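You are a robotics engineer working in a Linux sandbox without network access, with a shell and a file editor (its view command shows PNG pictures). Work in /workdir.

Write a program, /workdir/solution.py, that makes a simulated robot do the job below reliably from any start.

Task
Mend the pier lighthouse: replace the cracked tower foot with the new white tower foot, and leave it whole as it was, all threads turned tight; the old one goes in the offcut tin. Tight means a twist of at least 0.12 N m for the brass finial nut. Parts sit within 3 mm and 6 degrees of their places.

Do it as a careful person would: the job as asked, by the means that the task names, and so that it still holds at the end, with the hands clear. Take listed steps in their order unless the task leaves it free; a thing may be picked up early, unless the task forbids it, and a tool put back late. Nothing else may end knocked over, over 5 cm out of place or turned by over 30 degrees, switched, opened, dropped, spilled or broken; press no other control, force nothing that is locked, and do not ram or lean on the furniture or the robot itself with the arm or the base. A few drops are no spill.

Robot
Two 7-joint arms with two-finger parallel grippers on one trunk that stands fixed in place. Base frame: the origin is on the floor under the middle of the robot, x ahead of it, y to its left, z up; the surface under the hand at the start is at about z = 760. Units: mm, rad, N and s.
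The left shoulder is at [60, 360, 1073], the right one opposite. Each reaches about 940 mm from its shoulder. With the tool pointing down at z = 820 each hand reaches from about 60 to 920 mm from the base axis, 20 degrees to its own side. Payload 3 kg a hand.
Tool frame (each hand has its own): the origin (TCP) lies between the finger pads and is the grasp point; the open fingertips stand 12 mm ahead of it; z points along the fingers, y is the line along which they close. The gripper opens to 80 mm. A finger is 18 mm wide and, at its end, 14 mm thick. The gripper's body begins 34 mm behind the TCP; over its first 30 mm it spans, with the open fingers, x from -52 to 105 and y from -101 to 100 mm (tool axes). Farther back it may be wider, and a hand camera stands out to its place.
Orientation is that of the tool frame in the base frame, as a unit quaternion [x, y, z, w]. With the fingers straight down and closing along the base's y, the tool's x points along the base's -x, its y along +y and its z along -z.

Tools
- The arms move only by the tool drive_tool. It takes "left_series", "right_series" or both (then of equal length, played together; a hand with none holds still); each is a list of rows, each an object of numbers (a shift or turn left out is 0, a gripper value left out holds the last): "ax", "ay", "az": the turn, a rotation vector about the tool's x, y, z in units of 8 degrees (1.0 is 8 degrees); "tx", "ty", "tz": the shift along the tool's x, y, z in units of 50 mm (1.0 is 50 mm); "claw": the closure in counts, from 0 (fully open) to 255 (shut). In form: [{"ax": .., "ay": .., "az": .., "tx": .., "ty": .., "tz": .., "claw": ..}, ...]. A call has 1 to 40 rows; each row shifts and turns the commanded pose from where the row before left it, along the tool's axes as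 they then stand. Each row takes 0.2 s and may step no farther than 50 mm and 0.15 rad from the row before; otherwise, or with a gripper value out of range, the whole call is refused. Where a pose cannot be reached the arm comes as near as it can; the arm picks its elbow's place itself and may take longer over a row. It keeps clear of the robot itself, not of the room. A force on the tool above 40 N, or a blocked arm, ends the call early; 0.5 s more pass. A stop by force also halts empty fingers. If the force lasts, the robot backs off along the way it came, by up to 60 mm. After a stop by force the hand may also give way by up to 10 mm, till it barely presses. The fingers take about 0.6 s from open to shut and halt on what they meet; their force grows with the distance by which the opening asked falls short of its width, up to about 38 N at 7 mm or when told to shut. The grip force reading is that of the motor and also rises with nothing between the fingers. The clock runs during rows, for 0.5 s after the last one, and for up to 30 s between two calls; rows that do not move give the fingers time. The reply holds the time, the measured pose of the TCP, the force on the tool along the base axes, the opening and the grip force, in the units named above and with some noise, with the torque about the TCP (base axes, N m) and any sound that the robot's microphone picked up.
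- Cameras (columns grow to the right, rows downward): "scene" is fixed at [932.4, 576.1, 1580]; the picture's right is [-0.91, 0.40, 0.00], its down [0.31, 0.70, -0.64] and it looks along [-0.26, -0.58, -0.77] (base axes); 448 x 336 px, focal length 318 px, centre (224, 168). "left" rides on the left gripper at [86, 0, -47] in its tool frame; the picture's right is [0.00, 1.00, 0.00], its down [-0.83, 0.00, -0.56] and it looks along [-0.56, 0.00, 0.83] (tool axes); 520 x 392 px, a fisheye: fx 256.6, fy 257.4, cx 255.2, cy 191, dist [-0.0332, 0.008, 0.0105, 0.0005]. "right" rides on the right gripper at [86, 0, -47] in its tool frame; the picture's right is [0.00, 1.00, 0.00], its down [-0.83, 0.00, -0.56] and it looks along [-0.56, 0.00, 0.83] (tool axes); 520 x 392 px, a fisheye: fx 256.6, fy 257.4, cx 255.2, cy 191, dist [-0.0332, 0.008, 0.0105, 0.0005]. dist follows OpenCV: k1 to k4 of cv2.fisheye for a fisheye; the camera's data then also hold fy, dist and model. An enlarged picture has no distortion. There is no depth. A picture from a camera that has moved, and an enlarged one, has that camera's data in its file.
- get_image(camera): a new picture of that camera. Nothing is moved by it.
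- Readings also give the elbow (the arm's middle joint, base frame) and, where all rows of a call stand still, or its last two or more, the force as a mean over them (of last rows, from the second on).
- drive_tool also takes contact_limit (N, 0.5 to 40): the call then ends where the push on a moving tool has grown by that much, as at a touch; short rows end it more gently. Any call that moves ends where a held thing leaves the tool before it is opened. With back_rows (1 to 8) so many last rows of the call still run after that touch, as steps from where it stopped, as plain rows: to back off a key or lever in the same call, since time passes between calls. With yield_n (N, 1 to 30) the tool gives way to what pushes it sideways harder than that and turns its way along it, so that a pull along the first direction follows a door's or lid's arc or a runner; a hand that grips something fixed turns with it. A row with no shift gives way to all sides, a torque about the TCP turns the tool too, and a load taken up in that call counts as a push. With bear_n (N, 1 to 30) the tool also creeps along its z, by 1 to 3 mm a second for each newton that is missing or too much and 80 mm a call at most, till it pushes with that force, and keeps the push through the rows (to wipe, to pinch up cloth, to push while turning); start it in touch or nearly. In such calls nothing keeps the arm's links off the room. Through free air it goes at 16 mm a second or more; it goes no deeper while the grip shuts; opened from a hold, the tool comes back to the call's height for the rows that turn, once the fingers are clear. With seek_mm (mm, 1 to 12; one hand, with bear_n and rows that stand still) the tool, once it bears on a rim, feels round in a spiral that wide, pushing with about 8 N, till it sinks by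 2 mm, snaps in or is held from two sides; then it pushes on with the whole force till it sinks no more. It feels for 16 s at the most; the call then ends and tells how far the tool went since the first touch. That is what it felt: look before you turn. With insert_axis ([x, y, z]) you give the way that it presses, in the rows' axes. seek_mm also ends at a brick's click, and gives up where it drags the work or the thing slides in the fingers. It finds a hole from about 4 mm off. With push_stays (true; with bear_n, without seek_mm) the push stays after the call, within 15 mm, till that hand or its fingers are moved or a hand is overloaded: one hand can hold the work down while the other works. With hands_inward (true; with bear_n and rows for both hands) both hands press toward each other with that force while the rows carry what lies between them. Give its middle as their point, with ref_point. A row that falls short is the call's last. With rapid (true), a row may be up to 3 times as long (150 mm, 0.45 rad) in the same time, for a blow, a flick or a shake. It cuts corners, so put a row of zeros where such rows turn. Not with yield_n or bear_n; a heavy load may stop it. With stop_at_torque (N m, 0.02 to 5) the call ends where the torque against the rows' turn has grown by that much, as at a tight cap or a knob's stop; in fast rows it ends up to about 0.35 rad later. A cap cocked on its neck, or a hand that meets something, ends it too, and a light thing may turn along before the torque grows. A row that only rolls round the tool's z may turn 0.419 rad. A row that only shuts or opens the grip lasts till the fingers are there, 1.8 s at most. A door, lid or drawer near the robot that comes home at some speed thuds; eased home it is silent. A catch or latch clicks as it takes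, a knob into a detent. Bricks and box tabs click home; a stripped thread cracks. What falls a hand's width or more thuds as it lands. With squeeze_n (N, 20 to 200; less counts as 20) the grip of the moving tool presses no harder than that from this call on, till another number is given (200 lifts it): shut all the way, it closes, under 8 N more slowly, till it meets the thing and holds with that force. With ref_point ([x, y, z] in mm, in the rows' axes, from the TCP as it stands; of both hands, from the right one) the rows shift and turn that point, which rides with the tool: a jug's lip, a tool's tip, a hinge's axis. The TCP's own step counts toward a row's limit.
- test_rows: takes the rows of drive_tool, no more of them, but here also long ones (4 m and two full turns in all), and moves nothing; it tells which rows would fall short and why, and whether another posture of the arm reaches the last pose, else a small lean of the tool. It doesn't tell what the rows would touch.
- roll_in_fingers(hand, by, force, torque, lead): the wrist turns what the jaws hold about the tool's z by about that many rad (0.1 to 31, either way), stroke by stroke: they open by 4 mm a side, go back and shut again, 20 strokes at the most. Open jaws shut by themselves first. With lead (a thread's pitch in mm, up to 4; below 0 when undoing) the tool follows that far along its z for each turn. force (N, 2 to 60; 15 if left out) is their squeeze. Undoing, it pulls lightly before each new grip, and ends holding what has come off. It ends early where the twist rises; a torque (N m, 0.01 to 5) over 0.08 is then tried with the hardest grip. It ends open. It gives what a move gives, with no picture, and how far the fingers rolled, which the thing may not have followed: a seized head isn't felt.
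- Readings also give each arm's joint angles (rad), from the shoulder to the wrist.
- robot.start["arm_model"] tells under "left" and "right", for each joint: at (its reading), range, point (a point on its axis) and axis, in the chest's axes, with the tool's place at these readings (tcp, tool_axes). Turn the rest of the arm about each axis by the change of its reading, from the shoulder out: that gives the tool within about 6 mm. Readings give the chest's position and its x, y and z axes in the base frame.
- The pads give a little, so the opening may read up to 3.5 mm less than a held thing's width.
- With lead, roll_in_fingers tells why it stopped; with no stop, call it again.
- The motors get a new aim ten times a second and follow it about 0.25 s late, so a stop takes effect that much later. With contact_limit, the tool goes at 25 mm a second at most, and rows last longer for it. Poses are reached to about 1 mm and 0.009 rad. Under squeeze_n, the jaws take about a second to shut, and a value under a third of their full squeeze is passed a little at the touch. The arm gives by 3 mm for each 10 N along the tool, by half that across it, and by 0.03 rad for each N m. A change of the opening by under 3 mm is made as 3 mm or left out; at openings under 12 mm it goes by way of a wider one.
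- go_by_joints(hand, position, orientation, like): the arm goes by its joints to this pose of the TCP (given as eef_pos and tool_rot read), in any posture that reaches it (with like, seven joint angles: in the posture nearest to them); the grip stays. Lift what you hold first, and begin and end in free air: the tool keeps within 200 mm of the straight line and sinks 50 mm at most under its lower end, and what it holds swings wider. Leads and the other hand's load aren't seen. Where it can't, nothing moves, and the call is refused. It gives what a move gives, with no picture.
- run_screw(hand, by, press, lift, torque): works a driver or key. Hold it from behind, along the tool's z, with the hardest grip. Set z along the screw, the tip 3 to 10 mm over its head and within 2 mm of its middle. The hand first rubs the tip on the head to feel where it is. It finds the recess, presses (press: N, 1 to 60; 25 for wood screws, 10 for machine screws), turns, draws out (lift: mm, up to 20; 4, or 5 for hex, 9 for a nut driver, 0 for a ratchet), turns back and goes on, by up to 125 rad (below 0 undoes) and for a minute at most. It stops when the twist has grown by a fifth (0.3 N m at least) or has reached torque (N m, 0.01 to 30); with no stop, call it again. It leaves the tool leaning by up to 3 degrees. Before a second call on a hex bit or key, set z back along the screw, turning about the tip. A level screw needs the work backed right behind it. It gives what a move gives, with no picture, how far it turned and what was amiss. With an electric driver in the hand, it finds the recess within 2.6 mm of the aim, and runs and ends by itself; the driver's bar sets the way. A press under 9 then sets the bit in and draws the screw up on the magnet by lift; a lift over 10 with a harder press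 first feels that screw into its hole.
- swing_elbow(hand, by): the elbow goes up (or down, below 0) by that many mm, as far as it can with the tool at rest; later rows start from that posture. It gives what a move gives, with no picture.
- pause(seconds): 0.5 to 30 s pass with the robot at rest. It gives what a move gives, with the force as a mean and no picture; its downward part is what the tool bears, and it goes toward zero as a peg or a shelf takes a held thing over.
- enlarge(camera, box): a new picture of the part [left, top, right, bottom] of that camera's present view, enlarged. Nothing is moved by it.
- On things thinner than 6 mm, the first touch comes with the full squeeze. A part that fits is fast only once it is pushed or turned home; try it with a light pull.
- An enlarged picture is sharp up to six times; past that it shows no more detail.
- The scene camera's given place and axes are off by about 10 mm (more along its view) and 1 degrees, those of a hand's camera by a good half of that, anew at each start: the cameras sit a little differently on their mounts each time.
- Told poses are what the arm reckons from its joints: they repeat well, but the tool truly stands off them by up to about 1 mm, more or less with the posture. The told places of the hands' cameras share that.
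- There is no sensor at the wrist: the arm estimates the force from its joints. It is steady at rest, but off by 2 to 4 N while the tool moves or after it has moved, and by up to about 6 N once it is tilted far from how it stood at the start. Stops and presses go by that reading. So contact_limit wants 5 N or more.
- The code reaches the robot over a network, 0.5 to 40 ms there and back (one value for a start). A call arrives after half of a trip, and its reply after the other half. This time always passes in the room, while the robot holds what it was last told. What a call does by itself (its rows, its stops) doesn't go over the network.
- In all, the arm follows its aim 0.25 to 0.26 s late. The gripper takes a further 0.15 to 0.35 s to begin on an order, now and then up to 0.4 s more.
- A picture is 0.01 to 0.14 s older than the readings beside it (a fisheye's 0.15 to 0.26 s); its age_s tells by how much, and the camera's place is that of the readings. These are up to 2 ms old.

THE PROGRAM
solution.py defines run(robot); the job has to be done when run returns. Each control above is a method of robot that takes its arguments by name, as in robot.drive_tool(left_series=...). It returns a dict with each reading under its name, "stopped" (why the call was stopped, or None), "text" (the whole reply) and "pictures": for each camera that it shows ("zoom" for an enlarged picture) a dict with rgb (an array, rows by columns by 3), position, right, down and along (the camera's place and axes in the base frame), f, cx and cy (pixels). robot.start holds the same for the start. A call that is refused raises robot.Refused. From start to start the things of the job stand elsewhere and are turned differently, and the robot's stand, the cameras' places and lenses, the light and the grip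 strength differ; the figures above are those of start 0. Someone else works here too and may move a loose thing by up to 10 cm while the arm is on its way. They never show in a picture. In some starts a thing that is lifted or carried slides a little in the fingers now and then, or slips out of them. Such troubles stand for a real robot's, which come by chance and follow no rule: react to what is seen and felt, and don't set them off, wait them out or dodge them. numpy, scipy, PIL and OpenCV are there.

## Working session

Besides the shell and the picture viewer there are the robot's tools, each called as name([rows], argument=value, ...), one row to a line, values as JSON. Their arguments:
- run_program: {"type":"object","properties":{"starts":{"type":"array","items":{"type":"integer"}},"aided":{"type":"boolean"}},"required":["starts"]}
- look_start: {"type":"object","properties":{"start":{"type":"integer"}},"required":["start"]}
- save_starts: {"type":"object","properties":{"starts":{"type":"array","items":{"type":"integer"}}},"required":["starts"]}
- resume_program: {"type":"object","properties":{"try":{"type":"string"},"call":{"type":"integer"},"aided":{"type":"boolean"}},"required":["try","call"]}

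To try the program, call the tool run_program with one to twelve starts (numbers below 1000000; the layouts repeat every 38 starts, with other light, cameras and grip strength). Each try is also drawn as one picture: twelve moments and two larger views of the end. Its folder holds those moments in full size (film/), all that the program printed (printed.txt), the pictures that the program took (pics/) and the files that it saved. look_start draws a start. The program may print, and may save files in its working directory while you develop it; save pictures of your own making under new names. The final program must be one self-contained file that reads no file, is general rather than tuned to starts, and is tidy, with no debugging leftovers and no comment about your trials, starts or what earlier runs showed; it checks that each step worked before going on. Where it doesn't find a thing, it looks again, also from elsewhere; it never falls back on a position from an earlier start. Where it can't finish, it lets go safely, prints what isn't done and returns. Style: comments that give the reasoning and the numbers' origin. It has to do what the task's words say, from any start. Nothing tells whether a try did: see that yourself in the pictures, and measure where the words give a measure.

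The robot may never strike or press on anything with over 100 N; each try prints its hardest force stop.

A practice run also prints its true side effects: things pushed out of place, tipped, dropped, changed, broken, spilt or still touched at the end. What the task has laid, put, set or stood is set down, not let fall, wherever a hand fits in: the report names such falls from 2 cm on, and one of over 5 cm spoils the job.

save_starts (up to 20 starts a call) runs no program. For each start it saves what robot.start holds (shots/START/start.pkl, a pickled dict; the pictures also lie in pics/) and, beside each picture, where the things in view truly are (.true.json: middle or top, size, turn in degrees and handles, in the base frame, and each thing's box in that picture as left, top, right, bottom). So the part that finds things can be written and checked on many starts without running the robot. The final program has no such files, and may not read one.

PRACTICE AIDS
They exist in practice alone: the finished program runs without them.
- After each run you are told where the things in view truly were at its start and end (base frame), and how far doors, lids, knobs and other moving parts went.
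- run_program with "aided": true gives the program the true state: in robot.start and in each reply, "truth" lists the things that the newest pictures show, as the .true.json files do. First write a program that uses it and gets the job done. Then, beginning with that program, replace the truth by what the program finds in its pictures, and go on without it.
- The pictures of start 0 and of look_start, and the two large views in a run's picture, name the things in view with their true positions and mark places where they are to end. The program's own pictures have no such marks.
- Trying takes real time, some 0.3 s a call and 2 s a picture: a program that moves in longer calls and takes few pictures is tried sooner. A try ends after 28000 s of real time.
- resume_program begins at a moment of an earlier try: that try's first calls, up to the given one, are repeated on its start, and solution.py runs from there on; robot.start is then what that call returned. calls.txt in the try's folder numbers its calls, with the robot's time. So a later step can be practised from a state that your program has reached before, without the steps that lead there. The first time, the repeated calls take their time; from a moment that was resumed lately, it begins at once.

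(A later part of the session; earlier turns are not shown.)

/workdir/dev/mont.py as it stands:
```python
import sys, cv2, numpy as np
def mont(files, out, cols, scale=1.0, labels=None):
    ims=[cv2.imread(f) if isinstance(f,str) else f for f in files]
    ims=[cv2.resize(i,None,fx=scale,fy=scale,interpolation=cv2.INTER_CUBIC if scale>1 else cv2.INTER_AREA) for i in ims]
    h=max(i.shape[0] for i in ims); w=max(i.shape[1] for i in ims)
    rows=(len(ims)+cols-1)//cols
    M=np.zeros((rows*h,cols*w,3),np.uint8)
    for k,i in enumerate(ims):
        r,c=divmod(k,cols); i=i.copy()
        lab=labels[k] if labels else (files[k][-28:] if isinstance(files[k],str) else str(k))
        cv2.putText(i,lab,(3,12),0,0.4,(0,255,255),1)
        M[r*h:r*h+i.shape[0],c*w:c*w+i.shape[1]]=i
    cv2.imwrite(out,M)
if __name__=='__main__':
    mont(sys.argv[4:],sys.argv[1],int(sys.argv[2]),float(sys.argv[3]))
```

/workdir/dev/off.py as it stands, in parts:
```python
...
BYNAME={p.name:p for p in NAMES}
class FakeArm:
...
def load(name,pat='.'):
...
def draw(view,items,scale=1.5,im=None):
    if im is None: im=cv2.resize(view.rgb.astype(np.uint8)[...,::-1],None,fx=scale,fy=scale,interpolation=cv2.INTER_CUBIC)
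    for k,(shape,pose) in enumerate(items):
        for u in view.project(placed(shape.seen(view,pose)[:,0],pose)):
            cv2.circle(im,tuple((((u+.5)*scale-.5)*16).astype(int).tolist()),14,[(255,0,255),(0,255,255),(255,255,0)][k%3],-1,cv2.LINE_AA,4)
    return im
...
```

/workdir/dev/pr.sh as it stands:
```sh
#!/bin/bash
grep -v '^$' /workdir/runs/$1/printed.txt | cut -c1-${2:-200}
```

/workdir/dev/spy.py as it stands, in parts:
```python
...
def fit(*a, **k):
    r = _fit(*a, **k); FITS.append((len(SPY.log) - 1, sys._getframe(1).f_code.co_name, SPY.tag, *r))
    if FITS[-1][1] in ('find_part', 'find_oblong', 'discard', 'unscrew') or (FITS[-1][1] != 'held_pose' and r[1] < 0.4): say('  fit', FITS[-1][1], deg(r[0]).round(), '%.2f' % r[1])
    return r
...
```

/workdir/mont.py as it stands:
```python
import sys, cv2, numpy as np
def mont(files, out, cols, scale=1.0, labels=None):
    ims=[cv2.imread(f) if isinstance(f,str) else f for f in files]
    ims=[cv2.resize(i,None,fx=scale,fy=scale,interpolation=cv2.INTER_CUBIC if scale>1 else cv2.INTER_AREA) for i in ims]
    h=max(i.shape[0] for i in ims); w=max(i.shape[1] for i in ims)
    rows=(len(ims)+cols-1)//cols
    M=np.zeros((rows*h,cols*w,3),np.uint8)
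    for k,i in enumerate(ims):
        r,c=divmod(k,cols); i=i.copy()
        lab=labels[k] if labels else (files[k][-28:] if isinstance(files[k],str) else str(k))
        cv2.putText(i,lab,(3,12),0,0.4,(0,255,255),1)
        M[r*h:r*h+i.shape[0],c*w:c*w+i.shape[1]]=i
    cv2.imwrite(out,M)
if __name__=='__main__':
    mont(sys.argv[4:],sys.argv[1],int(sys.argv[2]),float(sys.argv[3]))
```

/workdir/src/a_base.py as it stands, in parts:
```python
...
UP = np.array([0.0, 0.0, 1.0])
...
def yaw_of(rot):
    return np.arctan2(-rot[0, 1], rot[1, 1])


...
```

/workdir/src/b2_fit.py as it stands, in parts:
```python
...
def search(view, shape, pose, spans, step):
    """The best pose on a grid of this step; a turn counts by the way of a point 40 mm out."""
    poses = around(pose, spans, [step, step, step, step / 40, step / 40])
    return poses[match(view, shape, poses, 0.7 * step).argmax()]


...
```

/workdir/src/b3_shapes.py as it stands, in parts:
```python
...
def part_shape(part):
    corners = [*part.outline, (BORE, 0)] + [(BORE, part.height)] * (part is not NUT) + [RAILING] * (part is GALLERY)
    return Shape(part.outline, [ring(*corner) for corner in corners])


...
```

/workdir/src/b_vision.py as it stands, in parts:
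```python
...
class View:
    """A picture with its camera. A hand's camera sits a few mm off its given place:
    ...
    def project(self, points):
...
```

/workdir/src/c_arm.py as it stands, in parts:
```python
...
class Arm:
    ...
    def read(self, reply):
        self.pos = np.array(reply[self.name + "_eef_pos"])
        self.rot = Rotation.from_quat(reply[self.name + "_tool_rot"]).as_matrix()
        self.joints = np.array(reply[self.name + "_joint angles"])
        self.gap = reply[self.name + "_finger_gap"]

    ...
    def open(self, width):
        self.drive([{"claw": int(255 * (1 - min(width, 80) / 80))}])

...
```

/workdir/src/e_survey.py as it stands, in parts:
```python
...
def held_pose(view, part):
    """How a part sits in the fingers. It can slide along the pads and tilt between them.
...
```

```bash
cd /workdir; dev/pr.sh 018_start100 190 | head -80
```

```text
 10  23.4   fit find_oblong [617. -72. 750. -33.   0.] 0.50
 28  44.2 calibrated right [-6.67  3.99 -7.45  0.2  -0.88 -0.17] [613.69 -81.29 760.   -32.63   0.  ]
 37  59.4   fit find_oblong [ 701. -560.  760.  -96.    0.] 0.78
 45  69.4   fit find_part [628.  21. 761. -10.  -0.] 0.77
 45  69.4 found new foot [628.  21. 761. -10.  -0.] [628.  22. 760. -71.   0.]
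 45  69.4 survey [ 0.69 -0.29  0.    0.37  0.  ] [ 0.81 -0.02  0.    0.3   0.  ]
 49  75.3 at take_off/take/lift_off/approach:finial nut [614. -81. 910.] 0 j4 1.93
(-0.0 0) (-0.3 0) (1.1 0) (1.6 1) (2.4 2) (2.8 2) (3.4 3) (3.9 4) (4.6 4) (4.8 5) (5.2 5) 136 195.0   fit unscrew [614. -81. 760. -32.   0.] 0.51
142 208.0 at take_off/park/approach:finial nut [ 500. -180.  774.] -96 j4 2.35
155 230.5 at take_off/take/lift_off/approach:roof [614. -81. 896.] -15 j4 1.27
166 248.6 at take_off/park/approach:roof [ 740. -160.  776.] -60 j4 1.16
178 264.7 at take_off/take/lift_off/approach:lantern [614. -81. 880.] -15 j4 1.27
189 283.4 at take_off/park/approach:lantern [460. -20. 783.] 15 j4 1.68
201 298.7 at take_off/take/lift_off/approach:gallery [615. -81. 864.] -15 j4 1.26
212 318.2 at take_off/park/approach:gallery [ 520. -260.  776.] -15 j4 1.93
224 333.7 at take_off/take/lift_off/approach:red tower top [615. -81. 842.] -15 j4 1.28
235 354.5 at take_off/park/approach:red tower top [440.  80. 784.] -15 j4 1.73
247 370.4 at discard/take/lift_off/approach:cracked foot [615. -81. 812.] -15 j4 1.26
258 391.4 at discard/approach:cracked foot [ 701. -560.  790.] 174 j4 1.98
260 392.2   fit discard [ 699. -559.  760.  -96.    0.] 0.68
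274 422.8 at put_on/take/pick/grasp/approach:new foot [628.  21. 790.] 105 j4 1.21
288 438.8 at put_on/thread/approach:new foot [615. -81. 812.] -37 j4 1.42
290 439.5 held new foot [-0.85  0.78  0.27] tilt -1.5 (3) score 0.67
300 454.6 ON new foot [  0.   0.   0. 177.   0.] mod -3 pier [615. -83. 760. -31.   0.]
305 464.7 at put_on/take/pick/grasp/approach:red tower top [441.  79. 784.] -17 j4 1.76
315 477.0 at put_on/thread/approach:red tower top [615. -83. 842.] -15 j4 1.03
317 477.7 held red tower top [ 1.54 -0.02  5.07] tilt -1.5 (2) score 0.86
327 491.0 ON red tower top [0. 0. 0. 3. 0.] mod 3 pier [615. -83. 760. -31.   0.]
332 501.4 at put_on/take/pick/grasp/approach:gallery [ 520. -259.  776.] -16 j4 1.95
342 513.6 at put_on/thread/approach:gallery [615. -83. 864.] -15 j4 1.05
344 514.4   fit watch_tower [615. -82. 760. -29.   0.] 0.37
344 514.4 held gallery [ 0.17 -0.1  -0.14] tilt -0.5 (0) score 0.74
354 526.5 ON gallery [0. 0. 0. 1. 0.] mod 1 pier [614. -83. 760. -30.   0.]
359 536.9 at put_on/take/pick/grasp/approach:lantern [460. -20. 783.] 13 j4 1.71
369 548.7 at put_on/thread/approach:lantern [614. -83. 880.] -15 j4 1.05
371 549.4 held lantern [-0.4   0.03  1.49] tilt -8.1 (0) score 0.77
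375 559.9 at put_on/thread/regrip/park/approach:lantern [460. -20. 783.] 15 j4 1.69
Trying again: the lantern has slid in the fingers.
387 579.0 at put_on/take/pick/grasp/approach:lantern [460. -20. 783.] 17 j4 1.68
397 590.7 at put_on/thread/approach:lantern [614. -83. 880.] -14 j4 1.03
399 591.4 held lantern [-0.92  0.09  4.4 ] tilt -7.7 (0) score 0.79
403 602.0 at put_on/thread/regrip/park/approach:lantern [460. -20. 783.] 15 j4 1.68
Trying again: the lantern has slid in the fingers.
415 621.2 at put_on/take/pick/grasp/approach:lantern [461. -19. 783.] 18 j4 1.68
425 632.8 at put_on/thread/approach:lantern [614. -83. 880.] -15 j4 1.04
427 633.5 held lantern [-0.45  0.03  2.63] tilt -7.7 (0) score 0.77
431 644.9 at put_on/thread/regrip/park/approach:lantern [460. -20. 783.] 15 j4 1.69
Trying again: the lantern has slid in the fingers.
443 665.0 at put_on/take/pick/grasp/approach:lantern [458. -20. 783.] 15 j4 1.70
453 677.0 at put_on/thread/approach:lantern [614. -83. 880.] -15 j4 1.05
455 677.7 held lantern [-0.46  0.08  1.41] tilt -8.4 (0) score 0.75
459 688.6 at put_on/thread/regrip/park/approach:lantern [460. -20. 783.] 15 j4 1.69
Trying again: the lantern has slid in the fingers.
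471 708.0 at put_on/take/pick/grasp/approach:lantern [460. -20. 783.] 16 j4 1.69
481 719.4 at put_on/thread/approach:lantern [614. -83. 880.] -15 j4 1.03
483 720.2 held lantern [-0.2   0.01  1.96] tilt -7.8 (1) score 0.74
487 731.0 at put_on/thread/regrip/park/approach:lantern [460. -20. 783.] 15 j4 1.68
Trying again: the lantern has slid in the fingers.
499 750.6 at put_on/take/pick/grasp/approach:lantern [460. -20. 783.] 16 j4 1.69
509 762.3 at put_on/thread/approach:lantern [614. -83. 880.] -15 j4 1.04
511 763.0 held lantern [-0.11 -0.06  0.91] tilt -8.0 (0) score 0.79
515 773.8 at put_on/thread/regrip/park/approach:lantern [460. -20. 783.] 15 j4 1.69
Trying again: the lantern has slid in the fingers.
527 792.8 at put_on/take/pick/grasp/approach:lantern [459. -20. 783.] 17 j4 1.69
537 804.4 at put_on/thread/approach:lantern [614. -83. 880.] -15 j4 1.05
539 805.1 held lantern [-0.39 -0.09  1.69] tilt -8.1 (1) score 0.80
543 815.6 at put_on/thread/regrip/park/approach:lantern [460. -20. 783.] 15 j4 1.68
Trying again: the lantern has slid in the fingers.
555 834.9 at put_on/take/pick/grasp/approach:lantern [460. -20. 783.] 15 j4 1.69
565 846.5 at put_on/thread/approach:lantern [614. -83. 880.] -15 j4 1.03
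567 847.3 held lantern [-0.59  0.01  1.79] tilt -8.3 (1) score 0.77
571 857.9 at put_on/thread/regrip/park/approach:lantern [460. -20. 783.] 15 j4 1.68
Trying again: the lantern has slid in the fingers.
583 877.0 at put_on/take/pick/grasp/approach:lantern [460. -19. 783.] 15 j4 1.69
593 888.6 at put_on/thread/approach:lantern [614. -83. 880.] -15 j4 1.04
595 889.4 held lantern [ 0.38 -0.03  1.62] tilt -7.2 (1) score 0.79
599 900.1 at put_on/thread/regrip/park/approach:lantern [460. -20. 783.] 15 j4 1.68
Trying again: the lantern has slid in the fingers.
611 919.4 at put_on/take/pick/grasp/approach:lantern [459. -21. 783.] 15 j4 1.70
621 931.1 at put_on/thread/approach:lantern [614. -83. 880.] -15 j4 1.04
```

```bash
cd /workdir; export OMP_NUM_THREADS=1 OPENBLAS_NUM_THREADS=1; cat >> dev/off.py <<'E'
def loadr(run,pat='.',idx=None):
    """views of a spied run, with its calibrated mounts"""
    arms={h:FakeArm(h) for h in('left','right')}; out=[]
    for m in re.finditer(r'calibrated (\w+) \[([^\]]*)\]',open('/workdir/runs/%s/printed.txt'%run).read()): arms[m[1]].mount=np.array(m[2].split(),float)
    for i,(tag,rep,last,T,call,args) in enumerate(pickle.load(open('/workdir/runs/%s/log.pkl'%run,'rb'))):
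        if call not in('enlarge','get_image') or not re.search(pat,tag) or (idx and i not in idx): continue
        for c,p in rep['pictures'].items():
            a=arms.get(args['camera'])
            if a: a.read(last)
            v=View(p,a); v.tag,v.i,v.T,v.cam,v.run=tag,i,T,c,run; v.part=BYNAME.get(tag.split(':')[1]); out.append(v)
    return out
def crop(v,items,centre,size=300,scale=1.5):
    u=v.project(centre[None])[0]*scale; return cv2.getRectSubPix(draw(v,items,scale),(size,size),(float(u[0]),float(u[1])))
E
cat > dev/h1.py <<'E'
from off import *
V=loadr('018_start100','thread/watch',[290,317,344,371]); ims=[]
for v in V:
    p,sc=held_pose(v,v.part); n=np.r_[v.pos-v.part.grip*UP,yaw_of(v.rot),0]; sh=part_shape(v.part)
    ims+=[crop(v,it,n[:3]+10*UP,420,1.6) for it in([],[(sh,p)],[(sh,fit(v,sh,n,(3,3,3,0,0))[0])])]
mont(ims[0::3]+ims[1::3]+ims[2::3],'v/a.png',4)
E
python3 dev/h1.py
```

```text
(no output)
```

View /workdir/v/a.png

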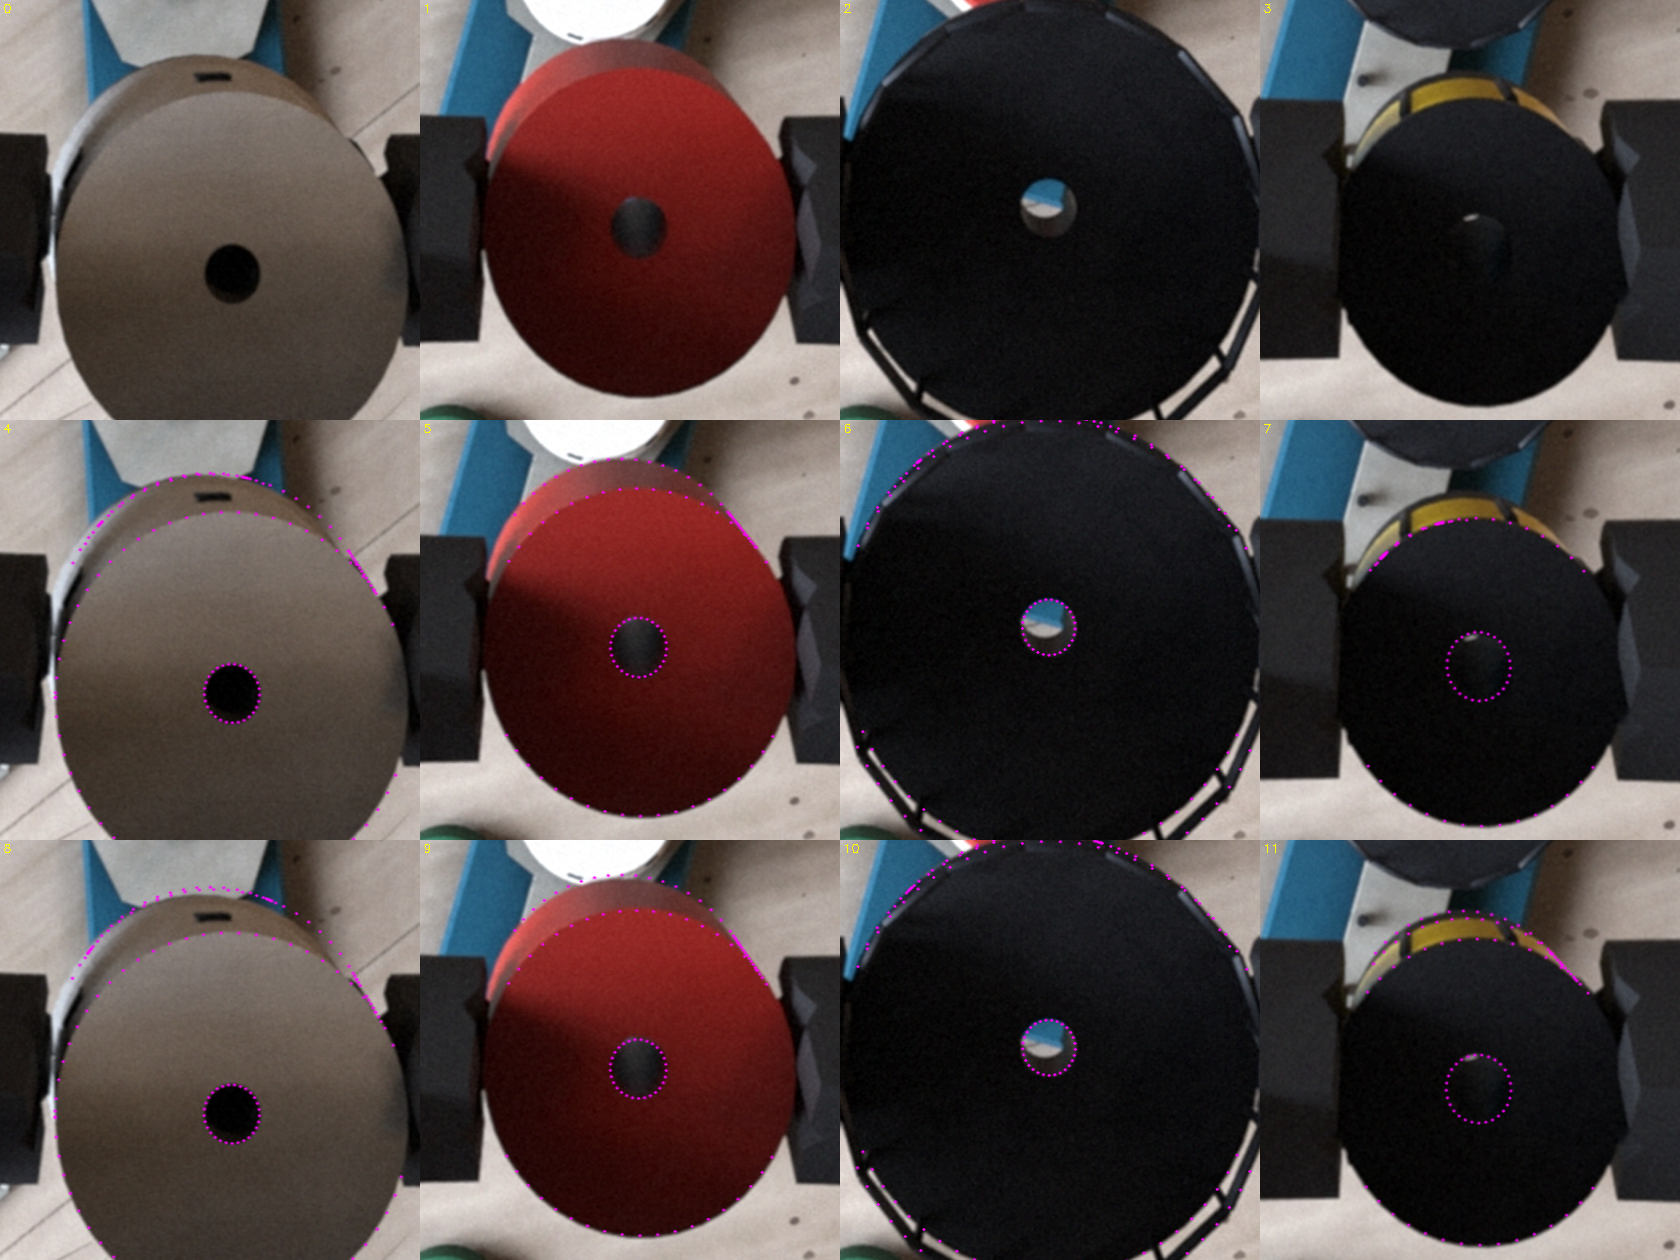

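```bash
cd /workdir && wc -l src/* && cat src/a_base.py src/b_vision.py
```

```text
   86 src/a_base.py
  134 src/b2_fit.py
   78 src/b3_shapes.py
   72 src/b4_find.py
  141 src/b_vision.py
  212 src/c_arm.py
   77 src/d_plan.py
  154 src/e_survey.py
  312 src/f_job.py
 1266 total
"""Mend the pier lighthouse.

The lighthouse is a stack of turned parts on a rod, held by a finial nut. One hand
unscrews the nut, stands the parts on free table, puts the cracked foot in the tin,
threads the new foot and the parts back on and turns the nut tight. Every place comes
from fitting the things' outlines to pictures from the hand's camera.
Lengths are in mm, angles in rad.
"""
from contextlib import suppress
from dataclasses import dataclass

import cv2
import numpy as np
from scipy.ndimage import grey_closing
from scipy.spatial.transform import Rotation

TABLE = 760.0
UP = np.array([0.0, 0.0, 1.0])
TURN = 2 * np.pi
YAWS = np.arange(24) * TURN / 24
CLEAR = TABLE + 210      # a TCP this high carries any part over the finial (156 tall)
LEAN = np.radians(43)    # so leant, the rod passes between the palm and the camera
ASIDE = 33               # so far toward the camera, a held part doesn't hide what it is to go onto
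CAMERA = np.array([86.0, 0.0, -47.0])   # in the tool frame, as given
GIVE = 0.3               # mm that the arm yields for each newton along the tool
STILL = [{"tx": 0.0}]


class Trouble(Exception):
    """The job can't be finished."""


class Setback(Trouble):
    """A step didn't work out, and is worth another go."""


class Blocked(Setback):
    """An arm didn't get where it was sent."""


def rotation(vector):
    return cv2.Rodrigues(np.asarray(vector, float))[0]


def rotation_vector(matrix):
    return Rotation.from_matrix(matrix).as_rotvec()


def facing(yaw, lean=0.0):
    """Fingers down, with the hand's body leaning off toward the direction yaw."""
    return rotation(yaw * UP) @ rotation([0, lean, 0]) @ np.diag([-1.0, 1.0, -1.0])


def yaw_of(rot):
    return np.arctan2(-rot[0, 1], rot[1, 1])


def towards(yaw):
    return np.array([np.cos(yaw), np.sin(yaw), 0.0])


def wrap(angle, period=TURN):
    return (angle + period / 2) % period - period / 2


def at(xy, z):
    return np.array([xy[0], xy[1], z], float)


def cage(xy, radius, low, high):
    """Points round an upright cylinder, its heights counted from the table."""
    return [at(xy, TABLE + height) + radius * towards(side * TURN / 8) for height in (low, high) for side in range(8)]


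def norm(vectors):
    return np.linalg.norm(vectors, axis=-1)


def ramp(x, zero, one):
    return np.clip((x - zero) / (one - zero), 0, 1)


def blur(image, sigma):
    return cv2.GaussianBlur(np.asarray(image, np.float32), (0, 0), sigma)


# --------------------------------------------------------------------------- the parts

@dataclass(frozen=True)
class Part:
    """A turned part; sizes were measured on enlarged pictures."""
    name: str
    outline: tuple      # corners (radius, height) from its underside up
    seat: float         # its underside in the lighthouse, over the table
    grip: float         # the TCP over its underside: the pads touch no other part
    width: float        # what the opening reads when it is held
    repeat: float       # it looks the same after this turn
    colour: tuple       # logarithms of its red, green and blue against the table's
    marks: tuple = ()   # radius and height of its dark windows or bars, which show how it is turned
    lean: float = LEAN

    @property
    def height(self):
        return self.outline[-1][1]

    @property
    def radius(self):
        return max(radius for radius, _ in self.outline)


FOOT_OUTLINE = ((22, 0), (22, 8.3), (18.5, 36))
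NUT_OUTLINE = ((8, 0), (10, 1.7), (10, 11), (2.9, 15), (1.4, 20))
OLD_FOOT = Part("cracked foot", FOOT_OUTLINE, 22, 30, 40.5, TURN / 6, (0.1, 0.05, -0.2))
NEW_FOOT = Part("new foot", FOOT_OUTLINE, 22, 30, 40.5, TURN / 6, (0.3, 0.37, 0.45), (19.7, 24.5))
TOWER_TOP = Part("red tower top", ((18.4, 0), (16, 30)), 58, 24, 33.5, TURN / 24, (0, -1.1, -1.1))
GALLERY = Part("gallery", ((20, 0), (23, 2), (23, 9)), 88, 15.5, 45, TURN / 16, (-1.2, -1.15, -1.05))
LANTERN = Part("lantern", ((13, 0), (13, 7.6), (13, 24)), 97, 23, 25, TURN / 8, (-1.3, -1.2, -1.1), (13, 12))
ROOF = Part("roof", ((17, 0), (17, 8), (3, 15)), 121, 15.5, 33, TURN / 24, (-0.9, -0.25, -0.4))
NUT = Part("finial nut", NUT_OUTLINE, 136, 13.5, 19, TURN / 20, (-0.4, -0.6, -1.45), lean=0.0)
UPPER_PARTS = [TOWER_TOP, GALLERY, LANTERN, ROOF, NUT]


# ------------------------------------------------------------------------ the pictures

class View:
    """A picture with its camera. A hand's camera sits a few mm off its given place:
    mount holds that shift and its turn (in 1/100 rad), both in the picture's axes."""

    def __init__(self, picture, arm=None):
        self.lens, self.arm, self.fields = picture, arm, {}
        self.rgb = picture["rgb"].astype(np.float32)
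        self.told_axes = Rotation.from_matrix(
            np.transpose([picture[axis] for axis in ("right", "down", "along")])).as_matrix()
        if arm:
            self.pos, self.rot, self.gap = arm.pos, arm.rot, arm.gap

    def camera(self):
        if not self.arm:
            return np.array(self.lens["position"], float), self.told_axes
        shift, turn = self.arm.mount[:3], self.arm.mount[3:] / 100
        return self.pos + self.rot @ CAMERA + self.told_axes @ shift, self.told_axes @ rotation(turn)

    def project(self, points):
        (eye, axes), lens = self.camera(), self.lens
        x, y, z = np.moveaxis((points - eye) @ axes, -1, 0)
        if lens.get("model") == "fisheye":
            across = np.hypot(x, y) + 1e-9
            angle = np.arctan2(across, z)
            scale = angle * np.polyval([*lens["dist"][::-1], 1], angle ** 2) / across
        else:
            scale = 1 / np.maximum(z, 1)
        return np.stack([lens["cx"] + lens["f"] * x * scale,
                         lens["cy"] + lens.get("fy", lens["f"]) * y * scale], -1)

    def shows(self, points):
        """Which points lie in the frame and aren't behind the camera's own fingers or palm."""
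        pixels = self.project(points)
        shown = ((pixels > 3) & (pixels < np.array(self.rgb.shape[1::-1]) - 4)).all(-1)
        if self.arm:
            eye, way = (self.camera()[0] - self.pos) @ self.rot, (points - self.camera()[0]) @ self.rot
            inner, outer = self.gap / 2 - 2, self.gap / 2 + 30
            for box in (((-12, inner, -40), (12, outer, 14)), ((-12, -outer, -40), (12, -inner, 14)),
                        ((-26, -105, -100), (26, 105, -31))):
                crossings = (np.array(box) - eye) / (way[..., None, :] + 1e-9)
                shown &= crossings.min(-2).max(-1).clip(0) > crossings.max(-2).min(-1).clip(None, 1)
        return shown

    def colours(self, points):
        return sample(self.rgb, self.project(points))

    def pixel_size(self, point):
        return norm(point - self.camera()[0]) / self.lens["f"]

    def edge_field(self, spread):
        """The picture's edge directions, spread by so many pixels and scaled back to full strength."""
        spread = round(spread, 1)
        if not self.fields:
            self.fields[0] = edge_directions(self.rgb)
        if spread not in self.fields:
            self.fields[spread] = blur(self.fields[0], spread) * np.hypot(spread, 1) / 2.5
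        return self.fields[spread]


def edge_directions(rgb):
    """Cosine and sine of twice the edges' direction. Faint and strong edges count alike,
    so the light doesn't matter, and the grain, which runs all ways, cancels out."""
    level = np.log(blur(rgb, 1) + 25)
    x, y = cv2.Sobel(level, -1, 1, 0) / 8, cv2.Sobel(level, -1, 0, 1) / 8
    xx, xy, yy = (x * x).mean(2), (x * y).mean(2), (y * y).mean(2)
    return np.dstack([xx - yy, 2 * xy]) / (blur(xx + yy, 2.5) + 0.012 ** 2)[..., None]


def sample(image, pixels):
    """The image at a table of pixel places."""
    return cv2.remap(image, np.clip(pixels, -9, 999).astype(np.float32), None, cv2.INTER_LINEAR)


CELL = 2.0
PLAN = np.stack(np.meshgrid(np.arange(200, 1100, CELL), np.arange(-900, 900, CELL), indexing="ij"), -1)


def plan_view(view, height):
    """The picture redrawn from above for one height over the table, and where it is valid."""
    points = np.dstack([PLAN, np.full(PLAN.shape[:2], TABLE + height)])
    return view.colours(points), view.shows(points)


def on_plan(layer, xy):
    cells = np.clip(((xy - PLAN[0, 0]) / CELL).round().astype(int), 0, np.array(layer.shape[:2]) - 1)
    return layer[cells[..., 0], cells[..., 1]]


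def bare_table(view):
    """Where a picture shows bare table, its one big smooth patch, and how well it sees there."""
    rgb, shown = plan_view(view, 0)
    level = np.log(rgb + 15)
    rough = blur(np.abs(blur(level, 1) - blur(level, 4)).max(2), 2) > 0.028
    _, labels, stats, _ = cv2.connectedComponentsWithStats(rough.astype(np.uint8))
    rough &= stats[labels, cv2.CC_STAT_AREA] > 70       # smaller marks are the wood's own
    smooth = cv2.morphologyEx((shown & ~rough).astype(np.uint8), cv2.MORPH_OPEN, np.ones((5, 5)))
    _, labels = cv2.connectedComponents(smooth, connectivity=4)
    light = np.bincount(labels.ravel(), (rgb.mean(2) * smooth).ravel())
    eye = view.camera()[0]
    detail = view.lens["f"] * (eye[2] - TABLE) / (norm(PLAN - eye[:2]) ** 2 + (eye[2] - TABLE) ** 2)
    return labels == light.argmax(), shown * detail ** 2
```

```bash
cd /workdir && cat src/b2_fit.py src/b3_shapes.py src/b4_find.py
```

```text
# ---------------------------------------------------------------------- outline fitting
# A pose is (x, y, z, direction, tilt): a thing's underside, and its axis tilted toward
# that direction. Edges are pairs of points close together, in the thing's own frame.

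def placed(points, poses):
    """Points of a thing in the base frame, for one pose or for a table of poses."""
    rot = Rotation.from_euler("ZY", poses[..., 3:]).as_matrix()
    return points @ np.swapaxes(rot, -1, -2) + poses[..., None, :3]


def standing(xy, height=0.0, direction=0.0):
    return np.array([xy[0], xy[1], TABLE + height, direction, 0.0])


def line(*corners, spacing=2.0):
    edges = []
    for start, end in zip(np.array(corners[:-1], float), np.array(corners[1:], float)):
        count = int(norm(end - start) / spacing) + 1
        points = start + (np.arange(count)[:, None] + 0.5) / count * (end - start)
        edges.append(np.stack([points, points + (end - start) / 1000], 1))
    return np.vstack(edges)


def ring(radius, height):
    angles = np.linspace(0, TURN, int(24 + 2 * radius), endpoint=False)[:, None] + [0, 0.001]
    return np.stack([radius * np.cos(angles), radius * np.sin(angles), np.full_like(angles, height)], -1)


class Shape:
    """What a camera sees of a thing: its edges, and the flanks of a turned body."""

    def __init__(self, outline=(), edges=(), cover=None):
        self.outline, self.edges = outline, edges
        self.cover = outline if cover is None else cover    # the turned body that hides edges

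    def hidden(self, points, eye):
        if not len(self.cover):
            return np.zeros(len(points), bool)
        way = (eye - points) / norm(eye - points)[:, None]
        ray = points + np.arange(1, 160, 1.5)[:, None, None] * way
        radii, heights = np.transpose(self.cover)
        return (norm(ray[..., :2]) < np.interp(ray[..., 2], heights, radii, 0, 0) - 0.15).any(0)

    def seen(self, view, pose):
        """The edges in sight when the thing has about this pose."""
        eye = (view.camera()[0] - pose[:3]) @ Rotation.from_euler("ZY", pose[3:]).as_matrix()
        edges = list(self.edges)
        for (low_radius, low), (high_radius, high) in zip(self.outline, self.outline[1:]):
            # A cone's flanks are where the line of sight grazes it.
            cosine = (low_radius + (high_radius - low_radius) / (high - low + 1e-6) * (eye[2] - low)) / norm(eye[:2])
            if high - low > 2 and abs(cosine) < 1:
                for side in (-1, 1):
                    out = towards(np.arctan2(eye[1], eye[0]) + side * np.arccos(cosine))
                    edges.append(line(low_radius * out + low * UP, high_radius * out + high * UP))
        edges = np.vstack(edges)
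        return edges[~self.hidden(edges[:, 0], eye) & view.shows(placed(edges[:, 0], pose))]


def drawn(view, edges, poses):
    """Where the edges fall in the picture, and their normals there."""
    pixels = view.project(placed(edges[:, 0], poses))
    along = view.project(placed(edges[:, 1], poses)) - pixels
    return pixels, along[..., ::-1] * [1, -1] / (norm(along)[..., None] + 1e-12)


def response(field, pixels, normals):
    """How clearly the picture has edges with these normals at these places."""
    found, (x, y) = sample(field, pixels), np.moveaxis(normals, -1, 0)
    return found[..., 0] * (x * x - y * y) + found[..., 1] * 2 * x * y


def match(view, shape, poses, slack):
    """For poses alike, how well the shape's edges lie on the picture's, give or take slack mm."""
    middle = poses[len(poses) // 2]
    edges = shape.seen(view, middle)
    if len(edges) < 12:
        return np.zeros(len(poses))
    field = view.edge_field(slack / view.pixel_size(middle[:3]))
    return np.concatenate([response(field, *drawn(view, edges, some)).mean(1)
                           for some in np.array_split(poses, len(poses) // 500 + 1)])


def around(pose, spans, steps):
    """A grid of poses up to spans away."""
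    ranges = [np.arange(-(span // step), span // step + 1) * step for span, step in zip(spans, steps)]
    return pose + np.stack(np.meshgrid(*ranges, indexing="ij"), -1).reshape(-1, 5)


def search(view, shape, pose, spans, step):
    """The best pose on a grid of this step; a turn counts by the way of a point 40 mm out."""
    poses = around(pose, spans, [step, step, step, step / 40, step / 40])
    return poses[match(view, shape, poses, 0.7 * step).argmax()]


def polish(views, shape, pose, doubt, slack=1.2, mount_doubt=np.zeros(6)):
    """Draw a shape onto the nearest edges of the pictures by least squares, with ever less slack.
    Doubt says how far each figure of the pose, or of the camera's mount, may be off."""
    arm, doubt = views[0].arm, np.diag(np.r_[doubt, mount_doubt])
    first, ways = np.r_[pose, arm.mount], doubt[doubt.any(1)]
    shares = np.zeros(len(ways))

    def adopt(some):
        values = first + some @ ways
        arm.mount = values[5:]
        return values[:5]

    for width in np.geomspace(slack, 0.25, 16):
        stiffness, pull = np.eye(len(ways)), -shares
        for view in views:
            pose = adopt(shares)
            edges = shape.seen(view, pose)
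            if len(edges) < 12:
                continue
            pixels, normals = drawn(view, edges, pose)
            steps = np.linspace(-2.5, 2.5, 31)[:, None]
            offsets = steps * max(width / view.pixel_size(pose[:3]), 1.2)
            weights = response(view.edge_field(0), pixels + offsets[..., None] * normals, normals)
            weights = weights.clip(0) ** 2 * np.exp(-steps ** 2 / 2) / 15
            slopes = np.array([((drawn(view, edges, adopt(shares + nudge))[0] - pixels) * normals).sum(1) * 1000
                               for nudge in np.eye(len(ways)) / 1000])
            stiffness += slopes * weights.sum(0) @ slopes.T
            pull = pull + slopes @ (weights * offsets).sum(0)
        shares = shares + np.linalg.solve(stiffness, pull)
    return adopt(shares)


def fit(view, shape, poses, spans, step=1.5, doubt=None):
    """The pose that matches best within about spans of any of the given ones, and how well it does."""
    rough = [search(view, shape, pose, spans, step) for pose in np.atleast_2d(poses)]
    rough.sort(key=lambda pose: -match(view, shape, pose[None], 0.7 * step)[0])
    fine = [polish([view], shape, pose, doubt or spans, step) for pose in rough[:6]]
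    return max(((pose, match(view, shape, pose[None], 0.3)[0]) for pose in fine), key=lambda pair: pair[1])


# -------------------------------------------------------------------------- the shapes
# All measured on enlarged pictures. The pier is a plate with an eight-sided plinth and two decks.

BORE = 2.9              # radius
RAILING = (22.5, 15)    # the gallery's top rail: radius and height
TIP = 145               # the rod's tip over the table
PIER_EDGES = [line((65, 32, 9), (-65, 32, 9), (-65, -32, 9), (65, -32, 9), (65, 32, 9), spacing=3),
              line(*[28.3 * towards(corner * TURN / 8) + 22 * UP for corner in range(9)], spacing=3),
              *[line((25 * end, 11, 21), (63 * end, 11, 21), (63 * end, -11, 21), (25 * end, -11, 21), spacing=3)
                for end in (-1, 1)]]
TIN_RIM = line(*[(54.5 * np.sign(np.cos(angle)), 34.5 * np.sign(np.sin(angle)), 28) + 10 * towards(angle)
                 for angle in (np.arange(25) + 0.5) * TURN / 24], spacing=3)
TIN = Shape(edges=[TIN_RIM])
ROD_TIP = Shape(((2.5, TIP - 8), (2.5, TIP - 1), (1.5, TIP)), [ring(2.5, TIP - 1), ring(1.5, TIP)])


def stacked(parts):
    return [(radius, part.seat + height) for part in parts for radius, height in part.outline]


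def part_shape(part):
    corners = [*part.outline, (BORE, 0)] + [(BORE, part.height)] * (part is not NUT) + [RAILING] * (part is GALLERY)
    return Shape(part.outline, [ring(*corner) for corner in corners])


def tower_shape(parts):
    """The pier with these parts on its rod. The nut only hides things, since its height varies."""
    outline = stacked([part for part in parts if part is not NUT])
    corners = outline + [(RAILING[0], GALLERY.seat + RAILING[1])] * (GALLERY in parts)
    return Shape(outline, PIER_EDGES + [ring(*corner) for corner in corners], stacked(parts))


def waist(part, pose):
    """The middle of the stretch where a part is wide enough to be gripped."""
    heights = [height for radius, height in part.outline if radius > 0.82 * part.radius]
    return placed((min(heights) + max(heights)) / 2 * UP, pose)[0]


def resting_poses(part, xy):
    """The ways in which a part can rest here: upright, on its side, and on its head or its point."""
    ways = [(0, 0)] + [(yaw, np.pi / 2) for yaw in YAWS]
    ways += [(yaw, np.radians(138)) for yaw in YAWS] if part in (ROOF, NUT) else [(0, np.pi)]
    poses = []
    for direction, tilt in ways:
        lowest = min(height * np.cos(tilt) - radius * np.sin(tilt) for radius, height in part.outline)
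        pose = np.array([0, 0, TABLE - lowest, direction, tilt])
        poses.append(pose + [*(xy - waist(part, pose)[:2]), 0, 0, 0])
    return poses


def true_heading(view, part, pose, heading):
    """The heading nearest to the given one at which the part's dark marks lie as in the picture."""
    if not part.marks:
        return heading
    (radius, height), angles = part.marks, np.radians(np.arange(360))
    out = np.array([towards(angle) for angle in angles])
    points = placed(height * UP, pose) + radius * out + np.arange(-2, 3)[:, None, None] * UP
    facing_camera = (out * (view.camera()[0] - points[0])).sum(1)
    level = np.log(view.colours(points).mean((0, 2)) + 10)
    dark = grey_closing(level, int(np.degrees(part.repeat) / 2), mode="wrap") - level
    wave = facing_camera.clip(0) * view.shows(points[0]) * dark * np.exp(1j * angles * TURN / part.repeat)
    return heading + wrap(np.angle(wave.sum()) * part.repeat / TURN - heading, part.repeat)


def calibrate(views, shape, pose):
    """Find how the camera truly sits on the hand, from views of a thing that stands still.
    The camera's shift turns with the hand and the thing's place doesn't, which tells them apart."""
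    for span, step in ((33, 3), (6, 1.5)):
        found = [search(view, shape, pose, (span, span, span, 0, 0), step)[:3] - pose[:3] for view in views]
        causes = np.vstack([np.c_[-view.camera()[1], np.eye(3)[:, :2]] for view in views])
        shifts = np.linalg.lstsq(causes, np.ravel(found), rcond=None)[0]
        views[0].arm.mount[:3] += shifts[:3]
        pose = pose + [*shifts[3:], 0, 0, 0]
    for slack in (3, 1):
        pose = polish(views, shape, pose, (5, 5, 0, 0.1, 0), slack, (4, 4, 10, 1, 1, 1))
    return pose, min(match(view, shape, pose[None], 0.3)[0] for view in views)


# ------------------------------------------------------------- searching wide pictures

SEA = (-1.35, -0.75, -0.5)      # the colour of the pier's plate, as with the parts


def plan_match(view, edges, directions=(0.0,), slack=2.0):
    """How well level edges lie on the picture's, for each of their directions and each place on the plan."""
    rgb, shown = plan_view(view, edges[0, 0, 2])
    shown = cv2.erode(shown.astype(np.uint8), np.ones((5, 5)))
    field = blur(edge_directions(rgb) * shown[..., None], slack / CELL)
    field /= np.maximum(norm(field), 0.7)[..., None]    # a whole faint outline beats half a strong one
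    reach, layers = int(norm(edges[:, 0, :2]).max() / CELL) + 1, []
    for direction in directions:
        start, end = np.moveaxis(edges @ rotation(direction * UP).T, 1, 0)[..., :2]
        angle = 2 * np.arctan2(*(end - start).T[::-1])
        kernel = np.zeros((2 * reach + 1, 2 * reach + 1, 2), np.float32)
        np.add.at(kernel, tuple((start.T / CELL + reach).round().astype(int)), np.c_[np.cos(angle), -np.sin(angle)])
        layers.append(sum(cv2.filter2D(field[..., k], -1, kernel[..., k] / len(edges)) for k in (0, 1)))
    return np.array(layers)


def wood_colour(view):
    """The table's colour at each place. Against it, the lamps and the camera's cast drop out."""
    level, bare = np.log(plan_view(view, 0)[0] + 10), bare_table(view)[0]
    return (blur(level * bare[..., None], 35) + np.median(level[bare], 0) / 1000) / (blur(bare, 35) + 0.001)[..., None]


def likeness(rgb, wood, colour):
    """How much pixels look like a colour; the stronger a colour, the more it varies."""
    off = np.log(rgb + 10) - wood - colour
    shade = off.mean(-1)
    return np.exp(-(norm(off - shade[..., None]) / (0.13 + 0.25 * np.ptp(colour))) ** 4
                  - (shade / (0.3 + 0.4 * abs(np.mean(colour)))) ** 4)


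def patches(view, wood, colour, height, radius):
    """Where on the plan there is a patch of this colour and size at this height."""
    rgb, shown = plan_view(view, height)
    like = likeness(rgb, wood, colour) * shown
    return (blur(like, 0.5 * radius / CELL) - blur(like, 1.5 * radius / CELL)).clip(0)


def tower_signs(view, parts):
    """The sea round the pier, under the green and the red of the tower."""
    wood = wood_colour(view)
    tower = sum(patches(view, wood, part.colour, part.seat + 8, part.radius)
                for part in (TOWER_TOP, ROOF, ROOF) if part in parts)
    return np.sqrt(patches(view, wood, SEA, 8, 60)) * (0.05 + tower)


def tin_signs(view):
    return plan_match(view, TIN_RIM, np.arange(30) * np.pi / 30).max(0).clip(0) ** 3


def part_signs(view, part):
    """A patch of the part's colour, best with a round edge."""
    radius, height = max(part.outline, key=lambda corner: corner[0] + corner[1] / 2)
    return patches(view, wood_colour(view), part.colour, height, radius) * (0.4 + plan_match(view, ring(radius, height))[0])


def colour_share(view, part, pose):
    """How much of a part, if it had this pose, would have its colour."""
    points = placed(np.vstack([ring(0.6 * radius, height)[:, 0] for radius, height in part.outline]), pose)
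    return likeness(view.colours(points[None]), on_plan(wood_colour(view), pose[:2]), part.colour).mean()


def peaks(layer, count):
    """The cells of the highest few summits on the plan, 30 mm apart or more."""
    tops = np.argwhere((layer == cv2.dilate(layer, np.ones((31, 31)))) & (layer > 0))
    return sorted(map(tuple, tops), key=lambda cell: -layer[cell])[:count]
```

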